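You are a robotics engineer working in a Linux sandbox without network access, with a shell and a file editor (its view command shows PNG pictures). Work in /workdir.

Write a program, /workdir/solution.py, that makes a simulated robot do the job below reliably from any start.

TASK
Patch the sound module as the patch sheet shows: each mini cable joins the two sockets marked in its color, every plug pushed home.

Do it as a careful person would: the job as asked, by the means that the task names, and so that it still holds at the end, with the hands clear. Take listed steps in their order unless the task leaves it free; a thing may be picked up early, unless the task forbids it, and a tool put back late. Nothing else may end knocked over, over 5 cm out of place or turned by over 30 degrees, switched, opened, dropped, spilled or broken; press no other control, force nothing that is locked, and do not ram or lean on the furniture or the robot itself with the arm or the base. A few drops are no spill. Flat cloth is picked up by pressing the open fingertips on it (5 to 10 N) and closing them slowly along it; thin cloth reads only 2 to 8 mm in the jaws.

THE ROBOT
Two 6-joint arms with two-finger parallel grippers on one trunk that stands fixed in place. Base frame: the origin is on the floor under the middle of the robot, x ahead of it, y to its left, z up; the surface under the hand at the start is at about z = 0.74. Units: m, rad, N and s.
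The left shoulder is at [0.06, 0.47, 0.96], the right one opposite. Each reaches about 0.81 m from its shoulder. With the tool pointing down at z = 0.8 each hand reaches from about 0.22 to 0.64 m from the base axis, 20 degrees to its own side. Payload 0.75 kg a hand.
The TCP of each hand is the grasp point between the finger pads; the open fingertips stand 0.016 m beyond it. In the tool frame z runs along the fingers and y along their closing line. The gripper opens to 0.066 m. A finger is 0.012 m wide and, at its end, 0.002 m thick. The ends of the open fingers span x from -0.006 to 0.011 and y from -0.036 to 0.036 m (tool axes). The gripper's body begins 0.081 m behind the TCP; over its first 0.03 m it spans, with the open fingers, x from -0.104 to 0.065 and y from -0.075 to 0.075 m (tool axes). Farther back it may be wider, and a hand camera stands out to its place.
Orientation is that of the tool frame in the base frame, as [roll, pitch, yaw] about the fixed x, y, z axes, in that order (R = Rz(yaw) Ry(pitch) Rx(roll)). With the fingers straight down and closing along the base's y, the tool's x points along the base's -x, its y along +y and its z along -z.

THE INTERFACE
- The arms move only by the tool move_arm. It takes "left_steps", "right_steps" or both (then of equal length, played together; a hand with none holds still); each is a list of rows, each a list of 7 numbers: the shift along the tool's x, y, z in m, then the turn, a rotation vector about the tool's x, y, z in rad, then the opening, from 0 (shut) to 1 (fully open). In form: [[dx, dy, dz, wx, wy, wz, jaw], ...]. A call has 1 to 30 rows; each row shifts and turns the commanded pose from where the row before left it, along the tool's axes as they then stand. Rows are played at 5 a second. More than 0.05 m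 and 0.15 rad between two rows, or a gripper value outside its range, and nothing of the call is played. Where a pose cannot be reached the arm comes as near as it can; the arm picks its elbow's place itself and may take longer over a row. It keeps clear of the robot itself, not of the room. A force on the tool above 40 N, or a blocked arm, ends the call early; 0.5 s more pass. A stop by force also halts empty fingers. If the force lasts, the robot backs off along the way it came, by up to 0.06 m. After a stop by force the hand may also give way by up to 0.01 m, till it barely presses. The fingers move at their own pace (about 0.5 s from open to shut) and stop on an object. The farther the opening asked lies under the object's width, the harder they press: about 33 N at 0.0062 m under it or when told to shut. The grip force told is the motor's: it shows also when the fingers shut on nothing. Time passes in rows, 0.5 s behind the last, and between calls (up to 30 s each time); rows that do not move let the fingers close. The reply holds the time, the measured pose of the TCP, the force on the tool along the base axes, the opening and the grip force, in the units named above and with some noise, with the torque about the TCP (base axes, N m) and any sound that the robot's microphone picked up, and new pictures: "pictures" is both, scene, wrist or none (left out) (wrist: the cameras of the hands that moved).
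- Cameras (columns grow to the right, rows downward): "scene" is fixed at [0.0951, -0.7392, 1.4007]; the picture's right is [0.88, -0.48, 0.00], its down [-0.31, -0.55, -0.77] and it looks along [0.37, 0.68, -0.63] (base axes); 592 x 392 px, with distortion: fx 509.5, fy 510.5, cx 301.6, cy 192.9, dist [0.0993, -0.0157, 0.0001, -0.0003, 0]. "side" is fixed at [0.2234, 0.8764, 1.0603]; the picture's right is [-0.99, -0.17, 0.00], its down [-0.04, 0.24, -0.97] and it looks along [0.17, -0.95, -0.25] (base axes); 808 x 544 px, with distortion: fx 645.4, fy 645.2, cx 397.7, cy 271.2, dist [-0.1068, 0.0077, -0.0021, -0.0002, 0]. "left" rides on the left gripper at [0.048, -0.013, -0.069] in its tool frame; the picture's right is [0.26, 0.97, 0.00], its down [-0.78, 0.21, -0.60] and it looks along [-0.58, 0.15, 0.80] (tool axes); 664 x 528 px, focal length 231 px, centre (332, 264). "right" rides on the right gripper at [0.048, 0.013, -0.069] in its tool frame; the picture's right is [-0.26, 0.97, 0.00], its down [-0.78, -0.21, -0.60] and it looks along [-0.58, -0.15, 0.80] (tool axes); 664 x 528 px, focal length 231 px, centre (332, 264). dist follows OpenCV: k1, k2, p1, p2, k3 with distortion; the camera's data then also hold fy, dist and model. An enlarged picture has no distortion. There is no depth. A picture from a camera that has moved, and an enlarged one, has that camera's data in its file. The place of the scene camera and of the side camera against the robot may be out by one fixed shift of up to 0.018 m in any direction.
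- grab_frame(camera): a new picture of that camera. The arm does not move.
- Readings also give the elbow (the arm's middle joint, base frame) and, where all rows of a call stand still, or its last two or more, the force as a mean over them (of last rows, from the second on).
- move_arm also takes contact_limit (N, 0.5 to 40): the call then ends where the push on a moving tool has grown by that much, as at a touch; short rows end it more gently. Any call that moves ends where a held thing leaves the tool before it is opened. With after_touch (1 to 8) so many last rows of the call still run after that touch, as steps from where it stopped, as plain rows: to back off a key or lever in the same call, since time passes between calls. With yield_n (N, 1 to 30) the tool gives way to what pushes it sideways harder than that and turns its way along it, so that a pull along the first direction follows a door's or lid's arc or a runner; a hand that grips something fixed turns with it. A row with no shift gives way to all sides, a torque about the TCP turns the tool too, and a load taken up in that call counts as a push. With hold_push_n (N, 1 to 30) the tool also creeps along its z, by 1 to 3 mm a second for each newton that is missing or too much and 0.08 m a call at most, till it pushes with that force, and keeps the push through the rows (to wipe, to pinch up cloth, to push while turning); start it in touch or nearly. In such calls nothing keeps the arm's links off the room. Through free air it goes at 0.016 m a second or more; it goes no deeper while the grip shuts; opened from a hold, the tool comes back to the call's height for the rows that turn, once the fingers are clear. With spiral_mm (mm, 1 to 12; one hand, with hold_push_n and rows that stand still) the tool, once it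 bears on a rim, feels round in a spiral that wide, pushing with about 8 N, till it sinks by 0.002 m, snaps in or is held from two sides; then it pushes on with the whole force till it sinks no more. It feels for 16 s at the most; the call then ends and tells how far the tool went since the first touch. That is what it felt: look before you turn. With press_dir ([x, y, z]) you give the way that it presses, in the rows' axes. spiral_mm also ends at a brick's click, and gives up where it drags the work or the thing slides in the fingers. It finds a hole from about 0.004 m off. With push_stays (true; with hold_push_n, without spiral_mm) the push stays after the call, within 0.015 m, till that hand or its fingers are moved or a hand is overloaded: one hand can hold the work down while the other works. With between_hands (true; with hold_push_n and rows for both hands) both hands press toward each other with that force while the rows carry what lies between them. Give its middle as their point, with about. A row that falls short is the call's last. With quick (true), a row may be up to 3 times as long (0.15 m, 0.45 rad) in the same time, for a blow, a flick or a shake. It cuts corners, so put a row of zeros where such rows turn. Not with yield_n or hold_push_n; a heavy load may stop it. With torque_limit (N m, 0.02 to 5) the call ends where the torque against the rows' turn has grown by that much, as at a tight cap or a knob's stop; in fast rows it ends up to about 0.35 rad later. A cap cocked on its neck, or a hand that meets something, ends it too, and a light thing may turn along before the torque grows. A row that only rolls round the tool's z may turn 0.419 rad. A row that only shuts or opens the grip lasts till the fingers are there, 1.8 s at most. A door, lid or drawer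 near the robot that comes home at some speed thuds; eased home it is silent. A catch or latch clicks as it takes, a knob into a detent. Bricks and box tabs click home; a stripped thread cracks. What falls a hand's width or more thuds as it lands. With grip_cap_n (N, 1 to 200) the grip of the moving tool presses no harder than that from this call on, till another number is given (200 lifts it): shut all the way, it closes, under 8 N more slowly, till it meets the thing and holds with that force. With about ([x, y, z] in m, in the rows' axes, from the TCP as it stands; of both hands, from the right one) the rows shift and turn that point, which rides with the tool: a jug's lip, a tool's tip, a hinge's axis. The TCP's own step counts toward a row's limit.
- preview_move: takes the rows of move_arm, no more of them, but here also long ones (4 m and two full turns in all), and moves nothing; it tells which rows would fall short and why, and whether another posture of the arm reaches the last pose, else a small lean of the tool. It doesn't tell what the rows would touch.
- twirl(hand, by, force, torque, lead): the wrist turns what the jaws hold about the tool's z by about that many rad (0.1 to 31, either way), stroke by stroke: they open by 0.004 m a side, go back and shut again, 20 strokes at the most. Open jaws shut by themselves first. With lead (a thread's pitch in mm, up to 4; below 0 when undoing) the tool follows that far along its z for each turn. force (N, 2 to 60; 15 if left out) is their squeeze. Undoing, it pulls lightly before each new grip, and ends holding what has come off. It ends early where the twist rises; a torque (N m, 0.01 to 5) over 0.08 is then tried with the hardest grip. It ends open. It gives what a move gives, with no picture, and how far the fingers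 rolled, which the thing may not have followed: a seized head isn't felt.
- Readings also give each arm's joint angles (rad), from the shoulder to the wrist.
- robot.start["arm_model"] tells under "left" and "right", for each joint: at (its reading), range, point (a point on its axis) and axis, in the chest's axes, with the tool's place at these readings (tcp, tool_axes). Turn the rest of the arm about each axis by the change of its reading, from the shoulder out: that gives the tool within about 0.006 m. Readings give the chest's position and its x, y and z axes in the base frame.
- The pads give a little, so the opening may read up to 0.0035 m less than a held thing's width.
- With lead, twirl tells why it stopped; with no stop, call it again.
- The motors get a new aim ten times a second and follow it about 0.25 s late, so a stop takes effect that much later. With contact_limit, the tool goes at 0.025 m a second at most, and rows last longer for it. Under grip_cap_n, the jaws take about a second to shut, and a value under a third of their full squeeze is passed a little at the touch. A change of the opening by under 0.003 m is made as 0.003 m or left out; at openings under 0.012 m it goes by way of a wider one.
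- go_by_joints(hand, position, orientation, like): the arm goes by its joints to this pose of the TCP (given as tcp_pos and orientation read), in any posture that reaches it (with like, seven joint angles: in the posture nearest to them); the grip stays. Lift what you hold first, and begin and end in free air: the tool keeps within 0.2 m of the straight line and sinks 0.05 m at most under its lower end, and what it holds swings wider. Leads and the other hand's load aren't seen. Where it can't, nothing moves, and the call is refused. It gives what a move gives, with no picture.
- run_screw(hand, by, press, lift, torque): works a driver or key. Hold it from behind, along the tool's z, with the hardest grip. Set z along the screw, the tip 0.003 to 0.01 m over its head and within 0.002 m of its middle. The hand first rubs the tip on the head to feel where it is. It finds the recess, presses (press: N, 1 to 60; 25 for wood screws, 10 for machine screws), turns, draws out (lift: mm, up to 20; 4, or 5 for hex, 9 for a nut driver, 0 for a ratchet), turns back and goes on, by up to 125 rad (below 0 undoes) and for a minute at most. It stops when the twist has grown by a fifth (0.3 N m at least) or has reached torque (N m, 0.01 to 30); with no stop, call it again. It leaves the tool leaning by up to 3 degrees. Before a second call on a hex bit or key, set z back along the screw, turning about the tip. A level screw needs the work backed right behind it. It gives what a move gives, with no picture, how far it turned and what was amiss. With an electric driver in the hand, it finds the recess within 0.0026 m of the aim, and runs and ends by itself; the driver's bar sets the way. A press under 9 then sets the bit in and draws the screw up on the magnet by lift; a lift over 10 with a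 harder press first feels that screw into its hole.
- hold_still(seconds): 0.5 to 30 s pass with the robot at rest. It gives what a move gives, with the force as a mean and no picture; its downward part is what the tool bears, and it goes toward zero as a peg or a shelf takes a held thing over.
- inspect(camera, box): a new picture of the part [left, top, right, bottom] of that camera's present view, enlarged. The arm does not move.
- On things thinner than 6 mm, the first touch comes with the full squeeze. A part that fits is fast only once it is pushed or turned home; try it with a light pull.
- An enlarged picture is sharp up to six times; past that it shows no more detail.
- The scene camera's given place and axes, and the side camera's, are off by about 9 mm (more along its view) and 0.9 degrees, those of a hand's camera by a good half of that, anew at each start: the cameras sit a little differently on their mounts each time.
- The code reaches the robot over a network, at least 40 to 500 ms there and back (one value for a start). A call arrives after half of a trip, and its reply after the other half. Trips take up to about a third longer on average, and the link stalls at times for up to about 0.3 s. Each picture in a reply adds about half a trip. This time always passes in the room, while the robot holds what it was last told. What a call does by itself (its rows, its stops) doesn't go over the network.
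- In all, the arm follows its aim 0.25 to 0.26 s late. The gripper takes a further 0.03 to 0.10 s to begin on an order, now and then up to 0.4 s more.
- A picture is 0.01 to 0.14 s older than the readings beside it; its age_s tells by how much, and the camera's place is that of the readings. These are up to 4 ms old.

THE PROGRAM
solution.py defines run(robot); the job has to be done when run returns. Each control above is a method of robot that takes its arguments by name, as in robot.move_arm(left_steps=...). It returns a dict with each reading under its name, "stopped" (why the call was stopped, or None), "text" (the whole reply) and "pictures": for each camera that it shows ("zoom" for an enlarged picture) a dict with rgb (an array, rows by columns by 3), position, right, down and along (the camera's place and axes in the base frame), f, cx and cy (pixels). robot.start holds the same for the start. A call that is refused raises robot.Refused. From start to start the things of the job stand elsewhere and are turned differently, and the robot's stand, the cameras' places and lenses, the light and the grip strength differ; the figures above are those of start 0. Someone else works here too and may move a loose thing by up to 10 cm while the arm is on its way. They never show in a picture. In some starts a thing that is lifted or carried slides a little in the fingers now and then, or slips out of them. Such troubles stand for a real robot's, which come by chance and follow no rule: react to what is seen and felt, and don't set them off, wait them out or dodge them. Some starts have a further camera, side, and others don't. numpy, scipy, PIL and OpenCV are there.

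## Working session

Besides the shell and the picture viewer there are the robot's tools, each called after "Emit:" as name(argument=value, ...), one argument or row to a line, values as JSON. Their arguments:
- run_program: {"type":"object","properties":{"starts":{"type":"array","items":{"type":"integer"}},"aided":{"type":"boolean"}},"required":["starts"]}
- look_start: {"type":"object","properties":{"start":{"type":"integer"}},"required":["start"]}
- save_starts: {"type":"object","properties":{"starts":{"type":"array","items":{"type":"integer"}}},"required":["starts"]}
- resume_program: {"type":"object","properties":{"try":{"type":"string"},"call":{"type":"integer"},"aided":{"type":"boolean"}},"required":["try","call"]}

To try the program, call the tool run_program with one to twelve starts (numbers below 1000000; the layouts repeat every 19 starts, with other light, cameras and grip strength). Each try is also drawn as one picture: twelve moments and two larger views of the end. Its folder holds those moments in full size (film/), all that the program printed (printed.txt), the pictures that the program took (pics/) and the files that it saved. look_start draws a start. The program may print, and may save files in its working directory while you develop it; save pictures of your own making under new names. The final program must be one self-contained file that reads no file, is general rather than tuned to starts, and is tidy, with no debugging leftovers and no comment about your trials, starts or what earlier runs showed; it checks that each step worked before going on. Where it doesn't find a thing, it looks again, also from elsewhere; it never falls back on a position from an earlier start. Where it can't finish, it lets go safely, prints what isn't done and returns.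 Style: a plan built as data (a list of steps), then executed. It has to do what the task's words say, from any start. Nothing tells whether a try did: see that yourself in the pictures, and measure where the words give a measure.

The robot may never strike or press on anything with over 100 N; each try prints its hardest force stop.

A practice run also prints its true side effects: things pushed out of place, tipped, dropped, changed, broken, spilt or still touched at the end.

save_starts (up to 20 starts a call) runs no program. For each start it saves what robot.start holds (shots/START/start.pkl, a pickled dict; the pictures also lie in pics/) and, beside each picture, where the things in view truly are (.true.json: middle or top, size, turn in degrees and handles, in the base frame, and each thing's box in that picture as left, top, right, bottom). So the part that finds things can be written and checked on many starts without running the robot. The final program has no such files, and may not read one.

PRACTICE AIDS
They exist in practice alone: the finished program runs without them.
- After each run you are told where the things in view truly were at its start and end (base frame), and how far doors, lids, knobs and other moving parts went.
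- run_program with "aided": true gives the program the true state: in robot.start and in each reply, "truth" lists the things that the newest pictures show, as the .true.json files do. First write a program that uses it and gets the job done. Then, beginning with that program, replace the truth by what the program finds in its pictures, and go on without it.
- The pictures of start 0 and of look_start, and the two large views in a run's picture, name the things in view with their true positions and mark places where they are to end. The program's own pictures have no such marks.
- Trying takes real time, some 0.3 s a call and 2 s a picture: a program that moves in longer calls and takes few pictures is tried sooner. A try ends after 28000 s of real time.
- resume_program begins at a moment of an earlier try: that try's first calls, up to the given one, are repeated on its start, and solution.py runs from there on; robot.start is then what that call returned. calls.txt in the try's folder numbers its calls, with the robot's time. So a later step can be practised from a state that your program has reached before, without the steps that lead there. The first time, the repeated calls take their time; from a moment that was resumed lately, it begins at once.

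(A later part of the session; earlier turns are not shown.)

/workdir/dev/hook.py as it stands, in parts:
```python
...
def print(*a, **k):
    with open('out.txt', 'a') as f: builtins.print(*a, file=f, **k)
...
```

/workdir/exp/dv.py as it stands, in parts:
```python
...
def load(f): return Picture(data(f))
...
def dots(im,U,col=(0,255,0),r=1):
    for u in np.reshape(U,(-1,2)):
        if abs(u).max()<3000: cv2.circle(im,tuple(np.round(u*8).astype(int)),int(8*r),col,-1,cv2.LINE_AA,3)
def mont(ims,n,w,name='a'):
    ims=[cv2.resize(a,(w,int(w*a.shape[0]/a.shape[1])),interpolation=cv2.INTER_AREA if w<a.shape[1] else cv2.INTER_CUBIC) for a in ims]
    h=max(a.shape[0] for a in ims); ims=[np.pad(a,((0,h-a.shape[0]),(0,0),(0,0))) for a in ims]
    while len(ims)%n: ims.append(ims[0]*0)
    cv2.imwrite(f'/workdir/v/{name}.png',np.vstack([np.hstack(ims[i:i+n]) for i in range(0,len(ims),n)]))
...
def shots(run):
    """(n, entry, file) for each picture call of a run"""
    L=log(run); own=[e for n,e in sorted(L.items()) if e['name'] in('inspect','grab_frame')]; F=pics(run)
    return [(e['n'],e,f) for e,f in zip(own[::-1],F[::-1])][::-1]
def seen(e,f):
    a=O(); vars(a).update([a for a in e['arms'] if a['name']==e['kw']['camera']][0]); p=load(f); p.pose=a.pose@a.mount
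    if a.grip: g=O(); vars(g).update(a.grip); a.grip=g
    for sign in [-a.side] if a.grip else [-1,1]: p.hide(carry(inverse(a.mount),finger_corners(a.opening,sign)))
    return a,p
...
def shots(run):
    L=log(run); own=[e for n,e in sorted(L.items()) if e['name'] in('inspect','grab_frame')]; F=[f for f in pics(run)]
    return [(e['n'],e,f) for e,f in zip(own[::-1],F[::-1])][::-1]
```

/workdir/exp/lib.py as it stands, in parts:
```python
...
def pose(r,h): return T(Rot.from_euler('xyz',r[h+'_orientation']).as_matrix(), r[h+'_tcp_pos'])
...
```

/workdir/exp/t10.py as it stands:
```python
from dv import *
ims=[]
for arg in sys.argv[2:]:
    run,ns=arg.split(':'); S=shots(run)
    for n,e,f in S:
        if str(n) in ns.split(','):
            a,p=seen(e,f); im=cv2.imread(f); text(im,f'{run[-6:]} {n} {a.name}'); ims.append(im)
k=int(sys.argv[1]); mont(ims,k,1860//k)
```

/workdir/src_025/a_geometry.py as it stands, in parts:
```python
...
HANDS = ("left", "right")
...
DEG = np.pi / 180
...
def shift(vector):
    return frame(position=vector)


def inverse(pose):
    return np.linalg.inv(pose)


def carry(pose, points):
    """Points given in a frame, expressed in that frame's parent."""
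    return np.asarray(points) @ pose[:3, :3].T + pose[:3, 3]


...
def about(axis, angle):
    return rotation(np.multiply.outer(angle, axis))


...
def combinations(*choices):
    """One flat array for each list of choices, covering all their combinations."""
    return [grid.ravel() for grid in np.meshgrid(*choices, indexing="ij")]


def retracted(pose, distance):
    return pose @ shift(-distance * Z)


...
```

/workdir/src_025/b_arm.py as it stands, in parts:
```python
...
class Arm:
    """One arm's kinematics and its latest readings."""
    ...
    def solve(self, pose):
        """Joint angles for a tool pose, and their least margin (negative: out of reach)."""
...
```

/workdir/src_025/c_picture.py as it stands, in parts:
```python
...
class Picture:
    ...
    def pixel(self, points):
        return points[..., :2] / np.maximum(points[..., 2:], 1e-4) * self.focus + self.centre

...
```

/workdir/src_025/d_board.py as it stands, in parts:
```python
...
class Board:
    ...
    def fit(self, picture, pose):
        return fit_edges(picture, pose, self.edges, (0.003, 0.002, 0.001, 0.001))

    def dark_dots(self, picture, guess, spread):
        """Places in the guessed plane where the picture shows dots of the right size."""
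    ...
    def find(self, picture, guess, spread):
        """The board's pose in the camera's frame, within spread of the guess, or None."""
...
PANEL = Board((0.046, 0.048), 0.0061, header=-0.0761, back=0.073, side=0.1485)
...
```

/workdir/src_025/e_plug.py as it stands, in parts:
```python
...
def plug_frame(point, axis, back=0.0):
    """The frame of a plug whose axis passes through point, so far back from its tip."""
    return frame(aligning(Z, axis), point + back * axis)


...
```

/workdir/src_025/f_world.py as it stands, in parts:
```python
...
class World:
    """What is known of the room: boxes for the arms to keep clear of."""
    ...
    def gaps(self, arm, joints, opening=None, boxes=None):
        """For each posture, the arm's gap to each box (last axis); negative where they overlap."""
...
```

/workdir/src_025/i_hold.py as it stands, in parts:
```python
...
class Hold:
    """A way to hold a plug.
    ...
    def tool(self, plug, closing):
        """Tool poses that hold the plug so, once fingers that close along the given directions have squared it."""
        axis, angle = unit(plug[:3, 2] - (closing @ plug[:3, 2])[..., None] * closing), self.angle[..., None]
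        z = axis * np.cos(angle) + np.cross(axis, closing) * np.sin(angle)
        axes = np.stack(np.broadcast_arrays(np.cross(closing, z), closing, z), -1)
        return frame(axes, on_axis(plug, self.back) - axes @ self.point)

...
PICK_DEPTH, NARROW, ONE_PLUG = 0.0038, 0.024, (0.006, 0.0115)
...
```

View /workdir/v/a.png

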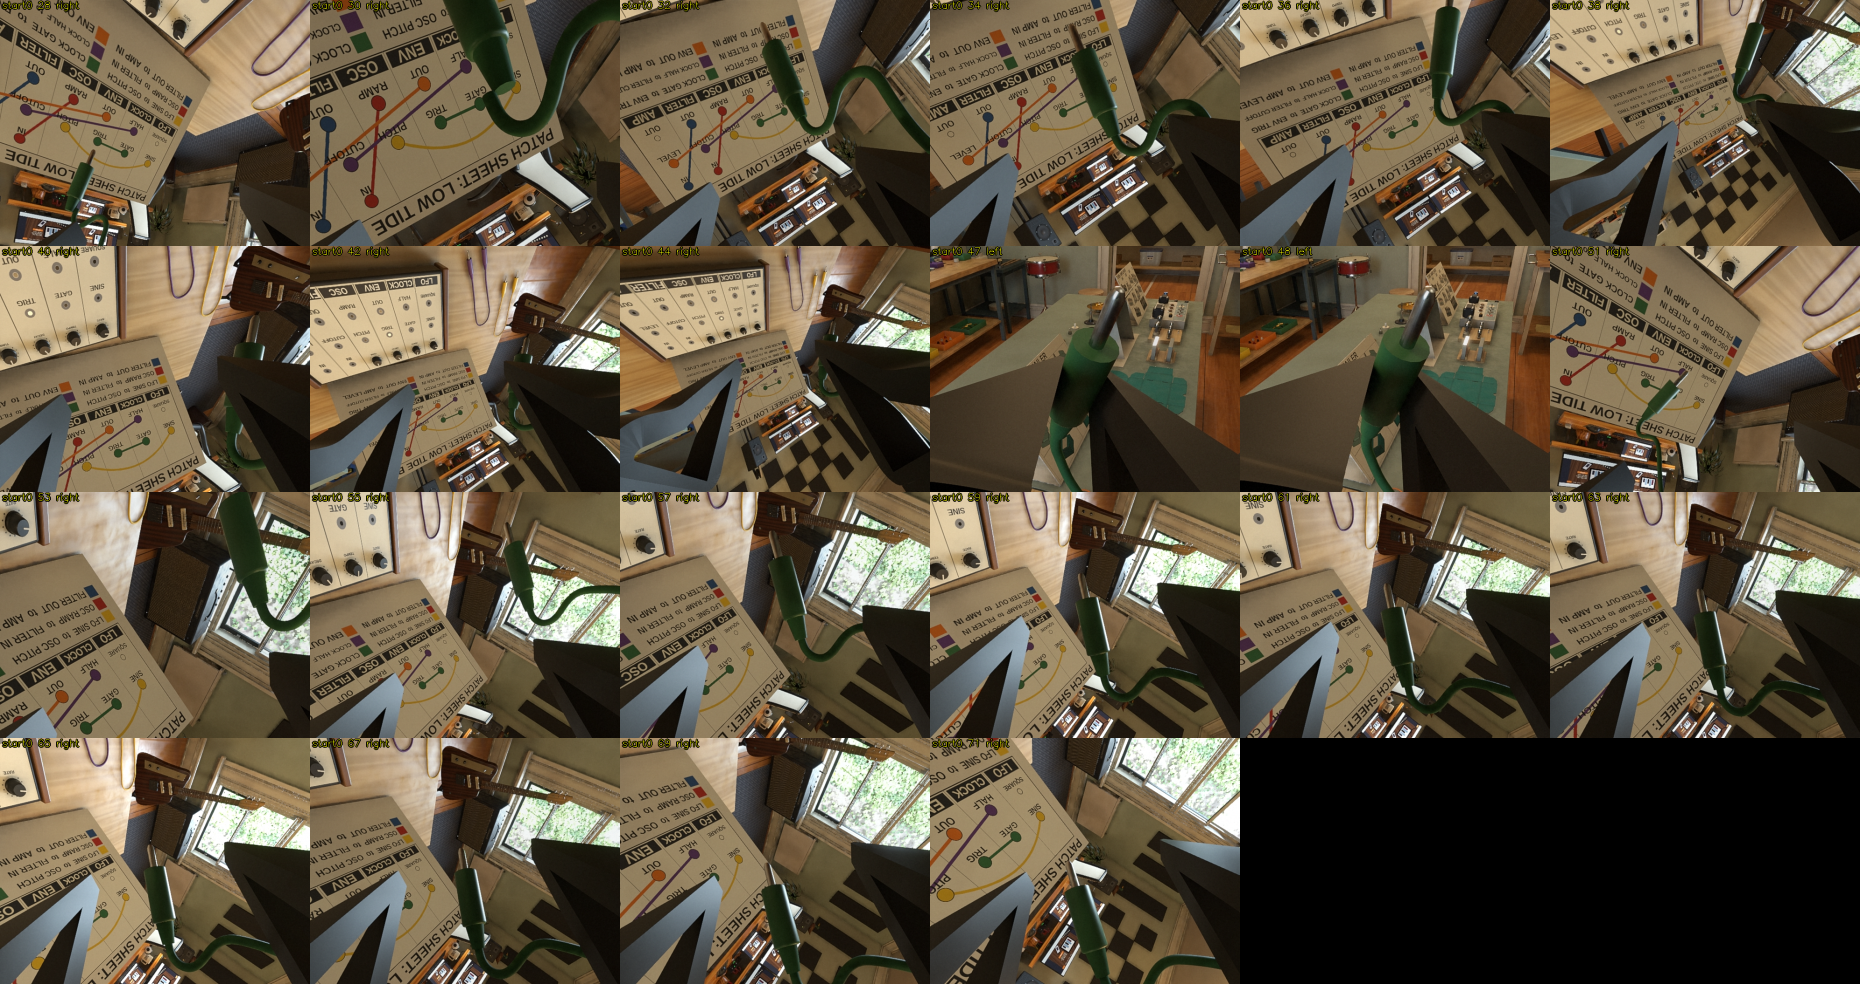

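View /workdir/runs/025_start0/film.png

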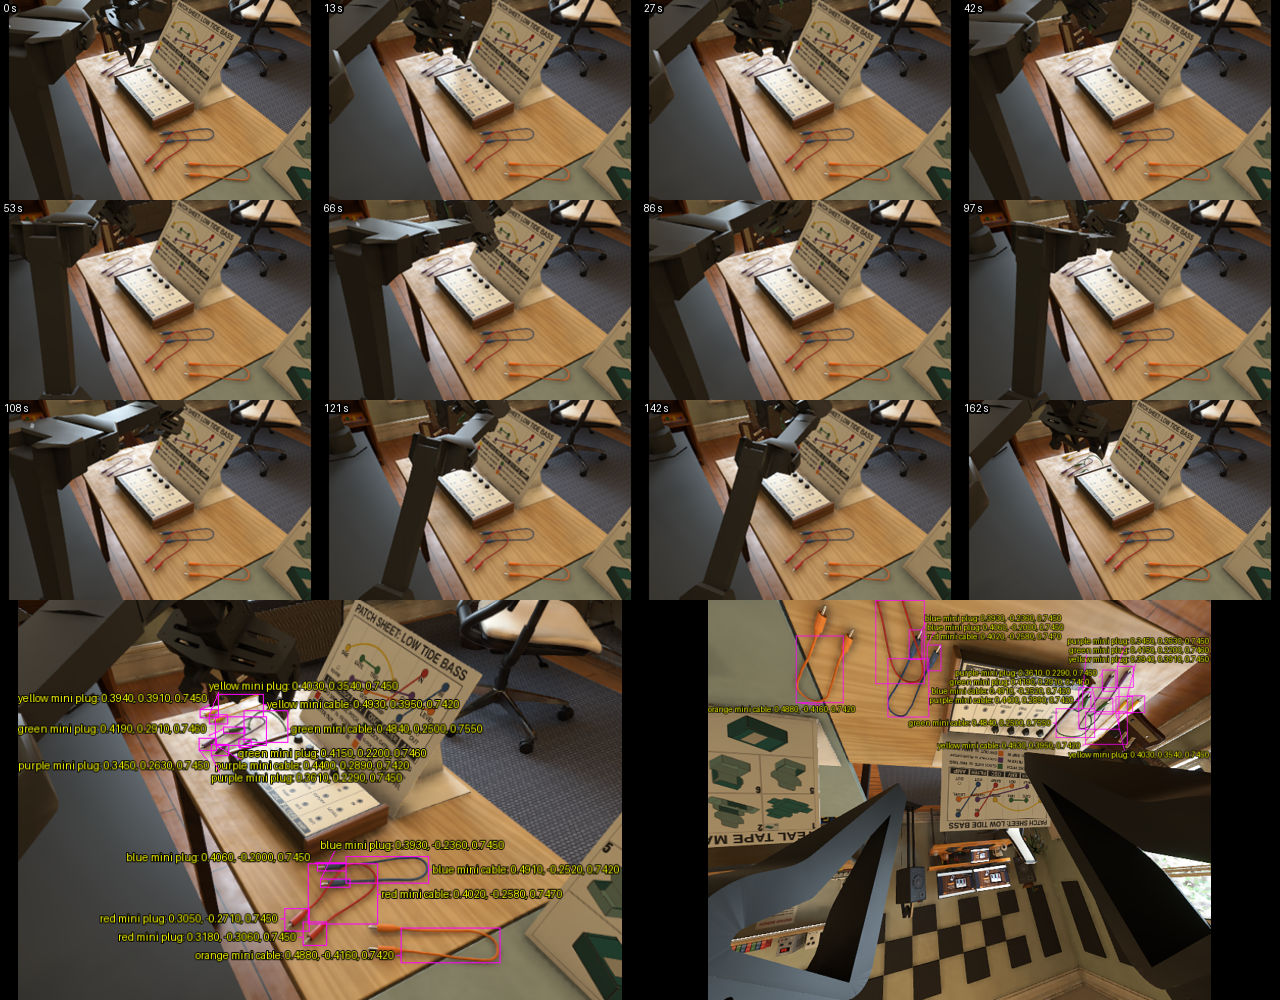

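```bash
cd /workdir; awk '/\[21 t=27/,/\[69 t=92/' runs/025_start1/out.txt | cut -c1-120; echo; awk '/\[108 t=140/,/\[138 t=172/' runs/025_start1/out.txt | cut -c1-120; echo;  awk '/\[21 t=32/,/\[69 t=110/' runs/025_start2/out.txt | cut -c1-120 | grep -v home; cd exp; python3 t10.py 6 025_start1:38,39,42,56,58,60,62,63,86,87,110,112,114,115,116 025_start2:36,37,40,58,60,61,62,63
```

```text
[21 t=27 cpu=3] take_hanging
   grip 0.93 [  4.4  -9.6 -30.5] [87.1 -0.2]
   approach -10 20 0.033 [ 1.45 -0.04  1.76 -0.81  0.91  0.71] [0.313 0.02  0.973] [ 0. -0. -1.]
   approach -10 30 0.048 [ 1.42  0.09  1.71 -0.96  0.75  0.86] [0.295 0.057 0.995] [-0.09  0.19 -0.98]
   not seen 0.025
   home [  8.8 -16.2  63.6] 7.1 [-0.12  0.08 -0.99] False [-1.  -1.7 -0.8]
   home [  8.6 -20.6  19.9] 4.3 [-0.1  -0.03 -0.99] False [-1.5 -4.2 -1.8]
   home [-2.2  5.1 -6.9] 7.7 [-0.15 -0.06 -0.99] False [-0.2 -0.1  2. ]
   home [ 0.3  1.7 -1.6] 2.1 [-0.14 -0.02 -0.99] False [-1.7 -6.2 -2.4]
   shut 0.0088 [-0.4 -4.3 -0.6]
   grip 0.57 [  2.1   3.7 -33.3] [35.8  4. ]
[38 t=45 cpu=4] take_hanging
   grip 0.74 [  4.9 -10.9 -29.1] [ 100.2 -169.4]
   stretched [0.013 0.01  0.273] 0.0105 [-0.1  0.2  6.4] [-0.6 -1.5 -5.7]
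   approach 40 20 0.035 [-1.29  0.03  1.77  0.77  0.71 -1.52] [ 0.329 -0.012  0.977] [ 0. -0. -1.]
   not seen 0.025
   home [-27.9  21.6  72.6] 12.1 [-0.23 -0.02 -0.97] False [-0.1 -1.  -2.2]
   home [ 3.8  8.  22.6] 4.1 [-0.17 -0.04 -0.98] False [-3.   4.8 -1.2]
   home [ 0.7 -2.9 -2. ] 4.2 [-0.17 -0.04 -0.98] False [-0.1 -0.8  2.5]
   shut 0.0095 [-0.9 -0.5  2.3]
   grip 0.81 [ -1.2   2.  -29.1] [44.9  1.9]
[56 t=72 cpu=5] plug_in ('right', (1, 2), 48)
   panel [-0.5  2.7 -9.2] 343 0.88
   grip 0.83 [  1.9   2.6 -31.6] [75.4 -3. ]
   pin [-9.5 -3.1 33.9] [-19.6  -4.8] 143 0.84 [-3.  -4.2  1. ]
   grip 0.76 [  2.    3.1 -31.7] [76.8 -5. ]
   pin [-12.    4.9  12.4] [-18.3  -3.9] 152 0.87 [0.4 0.9 1.8]
green: the green plug has shifted in the right hand
[63 t=87 cpu=5] recover green
   grip 1.0 [ -1.1   1.6 -29.2] [47.7  1.1]
   grip 0.76 [  1.9   3.  -32.3] [80.7 -4. ]
[69 t=92 cpu=6] take_hanging

[108 t=140 cpu=8] plug_in ('left', (1, 1), 48)
   panel [  0.1 -13.1   7.4] 330 0.87
   grip 0.83 [ -1.    0.  -29.1] [ 68.5 -10.3]
   pin [ 3.   0.1 29.5] [-1.4 -0.4] 136 0.79 [-2.3  6.4  0.6]
   grip 0.91 [ -1.    0.2 -29.1] [ 68.8 -10.4]
   pin [-4.7  2.5  7.9] [-10.3   1.9] 137 0.75 [ 1.3 -0.2  1.7]
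   grip 0.95 [ -1.    0.2 -29.1] [ 68.3 -10. ]
   pin [0.8 3.4 6.8] [-10.2   1.2] 141 0.8 [ 1.7 -2.   2.1]
green: the green plug has shifted in the left hand
[116 t=149 cpu=9] recover green
   grip 0.79 [ -0.9   0.6 -29.3] [70.4 -5.7]
[120 t=153 cpu=9] unplug ('right', (1, 2), 48)
   panel [  2.1  -2.2 -10. ] 328 0.9
   home [ 17.6   0.8 106.9] 0.0 [ 0.06  0.04 -1.  ] False [1.  0.7 1.8]
   home [-7.1 -6.1 16. ] 0.0 [ 0.03  0.03 -1.  ] False [-2.2 -3.6  2.1]
   home [-0.9  1.7 -1.6] 0.0 [ 0.11  0.04 -0.99] False [-3.2 -3.   2.2]
   home [-0.6  1.1 -0.9] 0.0 [ 0.13  0.04 -0.99] False [ 0.4  0.4 -2.3]
   shut 0.0099 [ 0.5  2.1 -0.3]
   STOPPED 133 stopped in row 4 (right hand): the arm was blocked; the commanded pose is now the measured one
   STOPPED 134 stopped in row 4 (right hand): the arm was blocked; the commanded pose is now the measured one
green: the green plug does not come out
[134 t=169 cpu=10] recover green
   grip 0.97 [ -0.7  -0.4 -29.2] [68.5 -4.7]
[138 t=172 cpu=10] unplug ('right', (1, 2), 48)

[21 t=32 cpu=3] take_hanging
   grip 0.96 [  2.6  -5.4 -26.9] [ 89.9 -75.4]
   approach -10 20 0.033 [ 1.4  -0.01  1.72 -0.8   0.91  0.7 ] [0.336 0.02  0.973] [ 0. -0. -1.]
   approach -30 -20 0.036 [ 1.14  0.01  1.77 -0.47  0.64  1.08] [ 0.351 -0.007  0.971] [-0.04 -0.06 -1.  ]
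   shut 0.0076 [-1.9 -1.7  0.5]
   grip 0.88 [  2.    3.6 -33.8] [47.4  2.8]
[36 t=54 cpu=4] take_hanging
   grip 0.85 [  3.2  -7.9 -25.8] [ 103.3 -167.3]
   STOPPED 40 stopped in row 3 (left hand): the force on the tool changed by as much as was asked; the commanded pose no
   stretched [0.004 0.024 0.221] 0.0103 [0.8 2.3 2.4] [ 0.   0.1 -3.7]
   approach 40 20 0.041 [-1.26  0.03  1.86  0.85  0.66 -1.62] [0.343 0.006 0.952] [ 0. -0. -1.]
   not seen 0.025
   not seen 0.06
   not seen 0.025
   shut 0.0099 [-1.2  2.  -0.6]
   grip 0.72 [ -1.8   1.2 -31.1] [48.8 -9.8]
[58 t=92 cpu=5] plug_in ('right', (1, 2), 48)
   panel [ 6.7 -5.1 -6. ] 244 0.89
   grip 0.64 [  6.1  13.6 -26.9] [51.9 -9.7]
   pin [-3.5 -3.8 32.6] [-0.5 -4.5] 115 0.82 [-3.  -5.9  1. ]
green: the green plug has shifted in the right hand
[63 t=103 cpu=6] recover green
   grip 0.72 [ -1.7   0.8 -31.2] [ 50.4 -10.7]
   grip 0.56 [ -0.   -2.6 -32.7] [124.9 172.5]
[69 t=110 cpu=6] take_hanging
```

View /workdir/v/a.png

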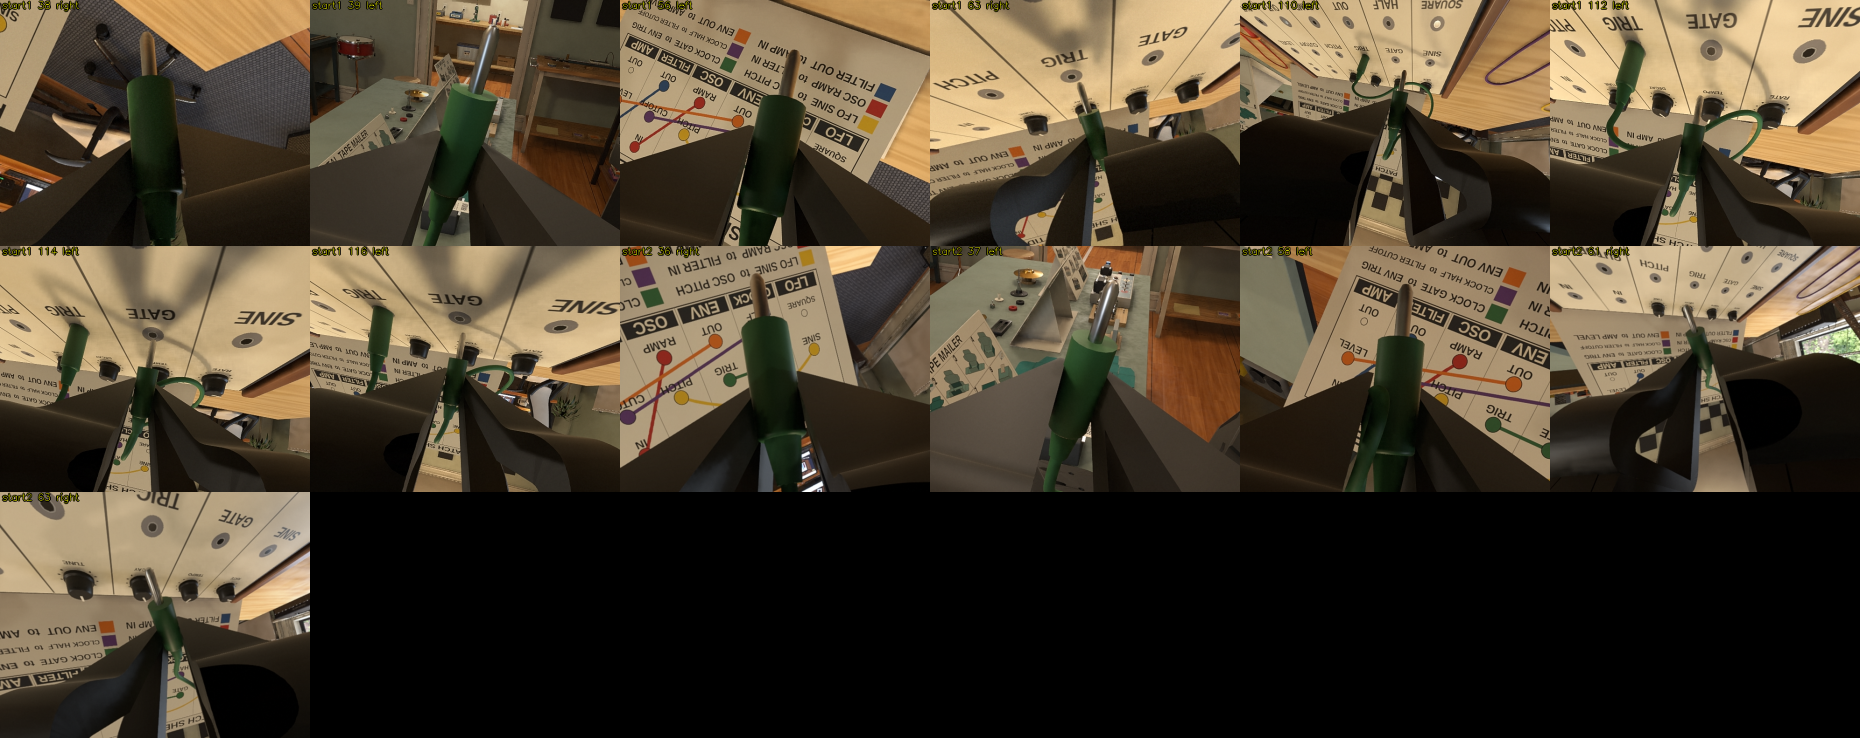

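```bash
cd /workdir/exp; cat > t30.py <<'E'
from dv import *
LAY=pickle.load(open('lay.pkl','rb'))
WIRING={'green':[(1,1),(1,2)],'yellow':[(1,0),(1,3)],'red':[(0,3),(2,4)],'purple':[(0,1),(1,4)],'blue':[(0,4),(2,5)],'orange':[(0,2),(1,5)]}
st=pickle.load(open('/workdir/shots/0/start.pkl','rb')); arms=[Arm(h,st) for h in HANDS]
tot=collections.Counter()
for n in range(19):
    L=LAY[n]; w=World(); w.panel=L['panel']; w.sheet=L['sheet']; s=f'{n:2d} {w.panel[:2,3].round(2)} '
    for c in WIRING:
        if c not in L['plugs']: s+=f' {c[:3]} ?    '; continue
        best=None
        for p,y in L['plugs'][c].items():
            plug=plug_frame(np.array(p),about(Z,np.radians(y-90))[:,0],0.025)
            rolls,angles=combinations(np.arange(-20,21,10)*DEG,np.array([48,52,56])*DEG)
            across=np.cross(Z,plug[:3,2])
            poses=Hold(angles,np.full(len(rolls),.03),.001).tool(plug,about(plug[:3,2],rolls)@-across)
            for a in arms:
                j,m=a.solve(poses); m=np.minimum(m,a.solve(shift(.03*Z)@retracted(poses,.02))[1])
                g=w.gaps(a,j,NARROW)[:,1:].min(1)
                ok=(m>0.02)&(g>0.004)
                for k in np.nonzero(ok)[0]:
                    cost=abs(rolls[k])*2+angles[k]
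                    if best is None or cost<best[0]: best=(cost,round(angles[k]/DEG),round(rolls[k]/DEG))
        s+=f' {c[:3]} '+('%2d/%3d'%best[1:] if best else '--    '); tot[bool(best)]+=1
    print(s)
print(tot)
E
python3 t30.py; python3 - <<'E'
import pickle; L=pickle.load(open('/workdir/exp/lay.pkl','rb')); print(L[0].keys(), L[0]['plugs'])
E
```

```text
 0 [ 0.46 -0.  ]  gre --     yel 48/  0 red 48/  0 pur 48/  0 blu 48/  0 ora ?    
 1 [ 0.38 -0.11]  gre 48/  0 yel 48/  0 red 48/  0 pur 48/  0 blu 48/  0 ora ?    
 2 [0.41 0.05]  gre 48/  0 yel 48/  0 red 48/  0 pur 48/  0 blu 48/  0 ora ?    
 3 [0.53 0.03]  gre --     yel 48/  0 red 56/  0 pur 48/  0 blu 48/  0 ora ?    
 4 [0.43 0.04]  gre 52/  0 yel 48/  0 red 48/  0 pur 48/  0 blu 48/  0 ora ?    
 5 [0.51 0.09]  gre 48/  0 yel 48/  0 red 48/  0 pur --     blu --     ora ?    
 6 [ 0.49 -0.01]  gre 48/  0 yel 52/  0 red 48/  0 pur 48/  0 blu 52/-10 ora ?    
 7 [0.52 0.08]  gre 48/  0 yel --     red 48/  0 pur 48/  0 blu --     ora ?    
 8 [ 0.4 -0.1]  gre 52/  0 yel 48/  0 red 48/  0 pur 48/  0 blu 48/  0 ora ?    
 9 [0.32 0.1 ]  gre --     yel 48/  0 red 48/  0 pur 48/  0 blu 48/  0 ora ?    
10 [0.43 0.1 ]  gre --     yel 48/  0 red --     pur 48/  0 blu --     ora ?    
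11 [ 0.38 -0.03]  gre --     yel 48/  0 red 48/  0 pur 52/  0 blu 48/  0 ora ?    
12 [ 0.5 -0.1]  gre --     yel 48/  0 red --     pur 48/  0 blu 48/  0 ora ?    
13 [0.47 0.05]  gre 48/  0 yel 52/  0 red 48/  0 pur 56/ 10 blu --     ora ?    
14 [ 0.49 -0.04]  gre --     yel 56/ 20 red 48/  0 pur 48/  0 blu 52/  0 ora ?    
15 [0.39 0.05]  gre 56/  0 yel 48/  0 red 56/  0 pur 48/  0 blu 48/  0 ora ?    
16 [0.46 0.01]  gre 48/  0 yel 48/  0 red 56/-10 pur 48/  0 blu 56/  0 ora ?    
17 [0.42 0.12]  gre 48/  0 yel 48/  0 red 48/  0 pur 48/  0 blu --     ora ?    
18 [ 0.47 -0.05]  gre --     yel 48/  0 red --     pur 52/  0 blu 56/  0 ora ?    
Counter({True: 77, False: 18})
dict_keys(['panel', 'sheet', 'plugs']) {'yellow': {(0.394, 0.391, 0.745): -76.0, (0.403, 0.354, 0.745): -76.0}, 'green': {(0.501, 0.23, 0.745): -100.0, (0.494, 0.192, 0.745): -100.0}, 'red': {(0.305, -0.271, 0.745): -70.0, (0.318, -0.306, 0.745): -70.0}, 'purple': {(0.345, 0.263, 0.745): -64.0, (0.361, 0.229, 0.745): -64.0}, 'blue': {(0.406, -0.2, 0.745): -110.0, (0.393, -0.236, 0.745): -110.0}}
```

```bash
cd /workdir; cat src/d_board.py | sed -n 1,175p; grep -h -B5 "shut 0.0095" runs/025_start*/out.txt | grep -A5 "pick \[" | cut -c1-110 | head -60
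```

```text
# ------------------------------------------- the panel, the sheet, the fingers

TABLE_Z, PANEL_Z = 0.74, 0.785
SHEET_SLOPE, SHEET_FOOT, SHEET_TOP, SHEET_SIDE = 61 * DEG, -0.204, 0.097, 0.21
# Sockets as (row, column): row 0 is at the front, column 0 on the left.
SOCKETS = [(row, column) for row in range(3) for column in range(6) if row < 2 or column > 3]


def edge(start, end, light, count):
    """Rows of (point, tangent, direction to the light side) along a straight edge."""
    return np.c_[np.linspace(start, end, count), np.tile([*unit(np.subtract(end, start)), *light], (count, 1))]


def edge_pixels(picture, pose, edges):
    """Pixels of edge points, their normals in the picture, and pixels per metre across them."""
    points, tangents, light = edges[:, :3], edges[:, 3:6], edges[:, 6:]
    seen = picture.pixel(carry(pose, points))
    across = unit((picture.pixel(carry(pose, points + 1e-4 * tangents)) - seen)[:, ::-1] * (1, -1))
    scale = ((picture.pixel(carry(pose, points + 1e-4 * light)) - seen) * across).sum(1) * 1e4
    return seen, across * np.sign(scale)[:, None], abs(scale)


def fit_edges(picture, pose, edges, reaches, stiffness=(1e4,) * 3 + (1e2,) * 3, anchor=None):
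    """Pull a rigid model's edges onto the picture's: its pose in the camera, hits and hit rate."""
    offsets = np.linspace(-1, 1, 25)
    for reach in reaches:
        seen, across, scale = edge_pixels(picture, pose, edges)
        shown = picture.shows(seen, 4) & (carry(pose, edges[:, :3])[:, 2] > 0.02) & picture.clear(seen)
        if shown.sum() < 20:
            return pose, 0, 0
        points, seen, across = edges[shown, :3], seen[shown], across[shown]
        span = np.maximum(scale[shown] * reach, 2.5)
        line = seen[:, None] + across[:, None] * np.outer(span, offsets)[..., None]
        light, dark = (sample(picture.level, line + sign * across[:, None]) for sign in (1, -1))
        rise = (light - dark) / light.mean(1, keepdims=True)
        offset, strength = peaks(rise * (1 - 0.4 * offsets ** 2), offsets)
        found, sharp = seen + across * (offset * span)[:, None], strength > 0.08
        for narrowing in 0.7 ** np.arange(6):
            placed = carry(pose, points)
            miss = ((found - picture.pixel(placed)) * across).sum(1)
            slope = picture.slope(placed, across)
            weight = sharp / (1 + (miss / np.maximum(0.4, 0.5 * span * narrowing)) ** 2) ** 2
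            pose = stepped(pose, np.c_[slope, np.cross(placed, slope)], miss, weight, stiffness, anchor)
    hits = sharp & (abs(miss) < 0.8)
    return pose, hits.sum(), hits.mean()


def stepped(pose, slopes, misses, weights, stiffness, anchor=None):
    """The pose after one least-squares step; a stiffness holds it toward the anchor."""
    drift = np.eye(4) if anchor is None else pose @ inverse(anchor)
    pull = slopes.T * weights
    step = np.linalg.solve(pull @ slopes + np.diag(stiffness),
                           pull @ misses - stiffness * np.r_[drift[:3, 3], rotation_vector(drift)])
    return frame(rotation(step[3:]), step[:3]) @ pose


class Board:
    """A light, flat face with the sockets as dark dots, column lines, headers and a border.

    Its frame has x along the columns, y to the left and z out of the face.
    """

    def __init__(self, pitch, radius, header, back, side):
        self.pitch, self.radius = np.array(pitch), radius
        self.dots = np.array([[(r - 1) * pitch[0], (2.5 - c) * pitch[1], 0] for r, c in SOCKETS])
        turns = about(Z, np.arange(16) * np.pi / 8)
        edges = [np.c_[dot + radius * turns[..., 0], turns[..., 1], turns[..., 0]] for dot in self.dots]
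        front, rear = header + 0.004, back - 0.005
        for sign in (-1, 1):
            for y in np.arange(-2, 3) * pitch[1] + sign * 0.0004:
                edges.append(edge((front, y, 0), (rear, y, 0), sign * Y, 10))
            edges.append(edge((front, sign * side, 0), (rear, sign * side, 0), -sign * Y, 20))
        for y in (np.arange(6) - 2.5) * pitch[1]:
            edges.append(edge((header, y - 0.4 * pitch[1], 0), (header, y + 0.4 * pitch[1], 0), X, 8))
        self.edges = np.vstack(edges + [edge((back, -0.95 * side, 0), (back, 0.95 * side, 0), -X, 30)])

    def dot(self, socket):
        return self.dots[SOCKETS.index(socket)]

    def fit(self, picture, pose):
        return fit_edges(picture, pose, self.edges, (0.003, 0.002, 0.001, 0.001))

    def dark_dots(self, picture, guess, spread):
        """Places in the guessed plane where the picture shows dots of the right size."""
        cell = self.radius / 6
        half = self.pitch * (1.6, 3.1) + spread
        x, y = np.meshgrid(*(np.arange(-h, h, cell / 2) for h in half), indexing="ij")
        pixels = picture.pixel(carry(guess, np.stack([x, y, 0 * x], -1)))
        flat = np.where(picture.shows(pixels), np.log(sample(picture.level, pixels)), 0)
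        flat = blur(cv2.resize(flat, None, fx=0.5, fy=0.5, interpolation=cv2.INTER_AREA), 0.8)
        cells = np.stack(np.indices(flat.shape)[::-1], -1)
        contrast = np.sort([sample(flat, cells + 8.5 * way) - sample(flat, cells + 4 * way)
                            for way in about(Z, np.arange(12) * np.pi / 6)[:, :2, 0]], 0).clip(None, 0.6)
        score = contrast[1] - 0.3 * (contrast[10] - contrast[1]) + 0.1 * contrast.mean(0).clip(0)
        tops = np.argwhere((score == cv2.dilate(score, np.ones((11, 11)))) & (score > 0.04))
        return (tops[np.argsort(-score[tuple(tops.T)])[:40]] + 0.25) * cell - half

    @staticmethod
    def pose_from_dots(picture, guess, dots, pixels):
        pose, dots, across = guess, np.repeat(dots, 2, 0), np.tile(np.eye(2), (len(dots), 1))
        for narrowing in 0.6 ** np.arange(8):
            placed = carry(pose, dots)
            metres = placed[:, 2] / picture.focus
            miss = ((np.repeat(pixels, 2, 0) - picture.pixel(placed)) * across).sum(1) * metres
            slope = picture.slope(placed, across) * metres[:, None]
            weight = 1 / (1 + (miss / (0.03 * narrowing + 0.001)) ** 2)
            pose = stepped(pose, np.c_[slope, np.cross(placed, slope)], miss, weight, (1e-3,) * 3 + (1e-4,) * 3, guess)
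        return pose

    def find(self, picture, guess, spread):
        """The board's pose in the camera's frame, within spread of the guess, or None."""
        places = self.dark_dots(picture, guess, spread)
        seen, model = places @ (1, 1j), self.dots[:, :2] @ (1, 1j)
        matches = set()
        for a, b in itertools.permutations(seen, 2):
            twist = (b - a) / (1j * self.pitch[1])
            if abs(abs(twist) - 1) > 0.25 or abs(np.angle(twist)) > 0.45:
                continue
            for dot in model[abs(model - a) < 1.3 * spread]:
                gaps = abs((a + twist * (model - dot))[:, None] - seen)
                near = gaps.min(1) < 0.005 + 0.05 * abs(model - dot)
                if near.sum() >= 3:
                    matches.add(tuple(np.where(near, gaps.argmin(1), -1)))
        steps = [step for step in (seen[:5, None] - model).ravel() if abs(step) < min(spread, 0.045)]
        fits = [self.fit(picture, guess @ shift((step.real, step.imag, 0))) for step in [0j] + steps[:5]]
        for match in map(np.array, sorted(matches, key=lambda m: m.count(-1))[:4]):
            pixels = picture.pixel(carry(guess, np.c_[places, 0 * seen.real][match[match >= 0]]))
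            fits.append(self.fit(picture, self.pose_from_dots(picture, guess, self.dots[match >= 0], pixels)))
        best = max(fits, key=lambda fit: fit[1])
        # The pattern repeats: where the guess is loose, the neighbouring readings must fit worse.
        for _ in range(3 if spread > 0.02 else 0):
            rivals = [self.fit(picture, best[0] @ shift([*step, 0]))
                      for step in [(0, 1), (0, -1), (1, 0), (-1, 0)] * self.pitch]
            if max(fit[1] for fit in rivals) <= best[1]:
                break
            best = max(rivals, key=lambda fit: fit[1])
        self.last = best  # DEV
        return best[0] if best[1] >= (70 if spread > 0.02 else 30) and best[2] >= 0.42 else None


PANEL = Board((0.046, 0.048), 0.0061, header=-0.0761, back=0.073, side=0.1485)
SHEET = Board((0.0472, 0.0622), 0.0085, header=-0.0747, back=0.064, side=0.188)


def finger_edges(opening, sign):
    """The outline of one finger's end as the hand's camera sees it, in the tool frame."""
    edges = np.vstack([edge((0.0008, 0, 0.016), (0.0075, 0, 0.016), Z, 6),
                       edge((-0.0013, 0, 0.014), (-0.0071, 0, -0.019), -X, 14),
                       edge((0.0117, -0.0012, 0.010), (0.0155, 0.0042, -0.006), X + Y, 10)])
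    edges[:, 1] += opening / 2
    return edges * np.tile((1, sign, 1), 3)


def finger_corners(opening, sign):
    """Points whose hull is what one finger hides from the hand's camera."""
    corners = np.array([(-0.001, 0, 0.0165), (0.009, 0, 0.0165), (-0.013, 0, -0.052),
                        (0.023, 0.015, -0.038), (0, 0.04, -0.05)])
    return (corners + opening / 2 * Y) * (1, sign, 1)


def find_mount(picture, mount, opening):
    """The camera's true pose in the tool frame, from where it sees the open fingertips; or None."""
    edges = np.vstack([finger_edges(opening, sign) for sign in (-1, 1)])
    tool = inverse(mount)
    across = 3 * edge_pixels(picture, tool, edges)[1]
    shifts = np.transpose(combinations(*[np.linspace(-0.012, 0.012, 19)] * 3))
    pixels = picture.pixel(carry(tool, edges[:, :3]) + shifts[:, None])
    contrast = np.log(sample(picture.level, pixels + across) / sample(picture.level, pixels - across))
    best = shift(shifts[contrast.clip(-0.5, 0.7).sum(1).argmax()]) @ tool
    pose, _, rate = fit_edges(picture, best, edges, (0.002, 0.001, 0.001), (1e4,) * 3 + (5e3,) * 3, tool)
    return inverse(pose) if rate > 0.7 else None

   pick [4.6, 8.69, 0.68, 5.72] left [0.333 0.117 0.734] 90.0 0.027
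   home [  9.1 -10.6  59.2] 0.0 [-0.99  0.08  0.07] False [0.8 0.5 1.6]
   home [ 3.2 -2.7 24.7] 0.0 [-0.98  0.04 -0.17] False [-2.8  2.8  2.2]
   STOPPED 15 stopped in row 2 (left hand): the force on the tool changed by as much as was asked; the command
   home [ 0.5 -2.3  7.3] 0.0 [-0.99  0.06 -0.15] True [-1.5  1.2  2.5]
   shut 0.0095 [ 0.2 -1.2 -3. ]
--
   pick [0.37, inf, 0.39, inf] left [0.298 0.301 0.741] 90.0 0.027
   home [  8.6 -13.2  55.6] 0.0 [-1.   -0.09 -0.02] False [ 0.7 -0.1  2.6]
   home [ 1.5 -3.8 20.4] 0.0 [-1.   -0.09  0.  ] False [ 0.7 -0.5  2.5]
   home [0.7 0.8 2.8] 0.0 [-1.   -0.09 -0.  ] False [-2.   3.1  2.6]
   home [ 0.4 -0.2 -0.6] 0.0 [-1.   -0.09  0.02] False [ 1.4 -1.1  8.9]
   shut 0.0095 [ 3.1 -1.4 -2.4]
--
   pick [1.15, inf, 0.37, inf] left [0.288 0.28  0.742] 90.0 0.027
   home [-0.9 -0.9 59.8] 0.0 [-0.98  0.2   0.03] False [ 0.4 -0.6  2.2]
   home [ 0.7  1.1 22.4] 0.0 [-0.98  0.17  0.12] False [0.5 0.2 2. ]
   STOPPED 15 stopped in row 2 (left hand): the force on the tool changed by as much as was asked; the command
   home [0.3 0.8 3.5] 0.0 [-0.97  0.15  0.17] True [-0.5  1.2 -0.1]
   shut 0.0095 [ 2.7 -1.2 -3. ]
--
   pick [0.35, inf, 0.35, inf] left [0.327 0.449 0.745] 90.0 0.027
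   home [ 1.7 -0.7 59.4] 0.0 [-0.99 -0.12 -0.01] False [0.7 0.  2. ]
   home [ 0.8  1.8 22.7] 0.0 [-0.99 -0.13  0.01] False [ 1.6 -0.2  1.8]
   home [-0.7  0.7 -1.7] 0.0 [-0.99 -0.13  0.01] False [-1.2  0.1 10.8]
   home [3.7 0.4 0.7] 0.0 [-0.99 -0.13  0.03] False [-1.  -0.6 -4. ]
   shut 0.0095 [-0.8 -0.7 -3.8]
--
   pick [0.36, inf, 0.36, inf] left [0.339 0.412 0.743] 90.0 0.027
   home [-1.2 -3.9 56.2] 0.0 [-0.97  0.22  0.07] False [ 0.1 -0.7  2. ]
   home [-1.4 -2.5 22. ] 0.0 [-0.97  0.22  0.08] False [ 1.2 -0.1  1.9]
   home [1.4 0.7 1.8] 0.0 [-0.97  0.22  0.04] False [-2.8  0.8  2. ]
   home [-2.3 -0.8 -1.2] 0.0 [-0.97  0.23  0.02] False [ 0.5 -0.3  3.8]
   shut 0.0095 [ 2.6 -1.7 -3.2]
```

```bash
cd /workdir/exp; cat > t31.py <<'E'
from dv import *
run='025_start1'
for n,e,f in shots(run):
    if n in (272,273):
        a,p=seen(e,f); g=inverse(p.pose)@e['world']['panel']; r=PANEL.find(p,g,0.05); print(n,PANEL.last[1:],((p.pose@r-e['world']['panel'])[:3]*1e3).round(1))
        im=cv2.imread(f); dots(im,p.pixel(carry(r,PANEL.edges[:,:3])),(0,0,255),1); dots(im,p.pixel(carry(g,PANEL.dots)),(255,0,0),2)
        pl=PANEL.dark_dots(p,g,.05); dots(im,p.pixel(carry(g,np.c_[pl,0*pl[:,0]])),(0,255,0),2)
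        for st in [(0,1),(0,-1),(1,0),(-1,0)]*PANEL.pitch: print(PANEL.fit(p,r@shift([*st,0]))[1:])
        mont([im],1,1100)
E
python3 t31.py; python3 fr.py 025_start1 right 129 150
```

```text
273 (np.int64(214), np.float64(0.5107398568019093)) [[ -1.7  -5.8  44.4  41.8]
 [  7.4  -1.4 -34.2  -7.2]
 [-40.1  39.2  -1.6 -10.2]]
(np.int64(147), np.float64(0.34186046511627904))
(np.int64(162), np.float64(0.41116751269035534))
(np.int64(100), np.float64(0.22624434389140272))
(np.int64(211), np.float64(0.8307086614173228))
130  1 dcmd    0   -0    0    0    0    0 | dq    3    0   -2   -3    1    9 | cmd-q    8  -43    2   -1   -1    6 | belief   -0  -11   -7    7    4  -13 | tau/K   -3    1    1 
131  4 dcmd   -1  -69   12   38   11  -55 | dq    2   -9    3   47   -0  -56 | cmd-q    5 -103   12  -10   10    6 | belief   -2  -70    2   -3   15  -12 | tau/K   -5  -34    1 
132  4 dcmd   -0  -32   -4   35    8  -56 | dq    5   -6    1   43    9  -57 | cmd-q   -0 -129    7  -18    8    7 | belief   -7  -97   -3  -11   14  -10 | tau/K  -11  -33    3 
133  4 dcmd    4  -24   -7   32   15  -57 | dq    4   -1   -3   27    9  -48 | cmd-q    0 -152    4  -13   14   -2 | belief    0    0    0    0    0    0 | tau/K    0    4    5 STOP
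134  4 dcmd    0 -137  -13    7   35  -65 | dq    5   -0   -5   31   16  -53 | cmd-q   -5 -137   -8  -24   19  -12 | belief    0    0    0    0    0    0 | tau/K    2    0    2 STOP
137  1 dcmd    0    0    0    0    0    0 | dq   -0   -0   -1   -3   -0    5 | cmd-q    0    0    1    3    0   -5 | belief    0    0    1    3    0   -5 | tau/K    0    1    0 
138  4 dcmd   93 -180  106  130   77  -74 | dq   90 -163  106  122   75  -69 | cmd-q    4  -17    2   11    2  -11 | belief    3  -18    8    4    3   -4 | tau/K   -4   -3    2 
139  3 dcmd   39 -117   42  -15   16   94 | dq   41 -118   42   -6   16   81 | cmd-q    2  -16    2    3    3    3 | belief    1  -18    8   -3    4    4 | tau/K   -3   -1    3 
142  5 dcmd -104  270  -57 -314 -104  297 | dq  -99  235  -43 -311  -97  300 | cmd-q   -4   19  -12   -0   -5   -0 | belief   -3   19   -8   -4   -4    3 | tau/K    4    2   -2 
144  2 dcmd  -48   36  -36  -40  -30    2 | dq  -50   37  -37  -42  -32    3 | cmd-q   -3   18  -11    2   -2   -1 | belief   -2   18   -7   -2   -4    2 | tau/K    0    2   -2 
146  1 dcmd    9  -46   20   15   11  -12 | dq    6   -8    7   11    5   -7 | cmd-q    1  -19    1    6    4   -7 | belief    1  -19    7    2    4   -4 | tau/K   -3   -5    2 
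148  1 dcmd    0    0    0   -0    0    0 | dq    4   -0   -0   -1    4    1 | cmd-q   -3  -19    1    7    1   -8 | belief   -2  -19    7    3   -0   -5 | tau/K   -0    3    6 
149  4 dcmd   -0  -61   -3   43    4  -65 | dq    1  -60    2   46    4  -61 | cmd-q   -4  -20   -4    4    1  -12 | belief   -3  -21    2    1   -0   -9 | tau/K   -3   -3    1 
150  2 dcmd    0  -99  -22  168   15 -192 | dq   -1  -97  -17  170   15 -200 | cmd-q   -3  -23   -8    2    2   -4 | belief   -2  -20   -8    2    3   -4 | tau/K   -2   -6   -2 
```

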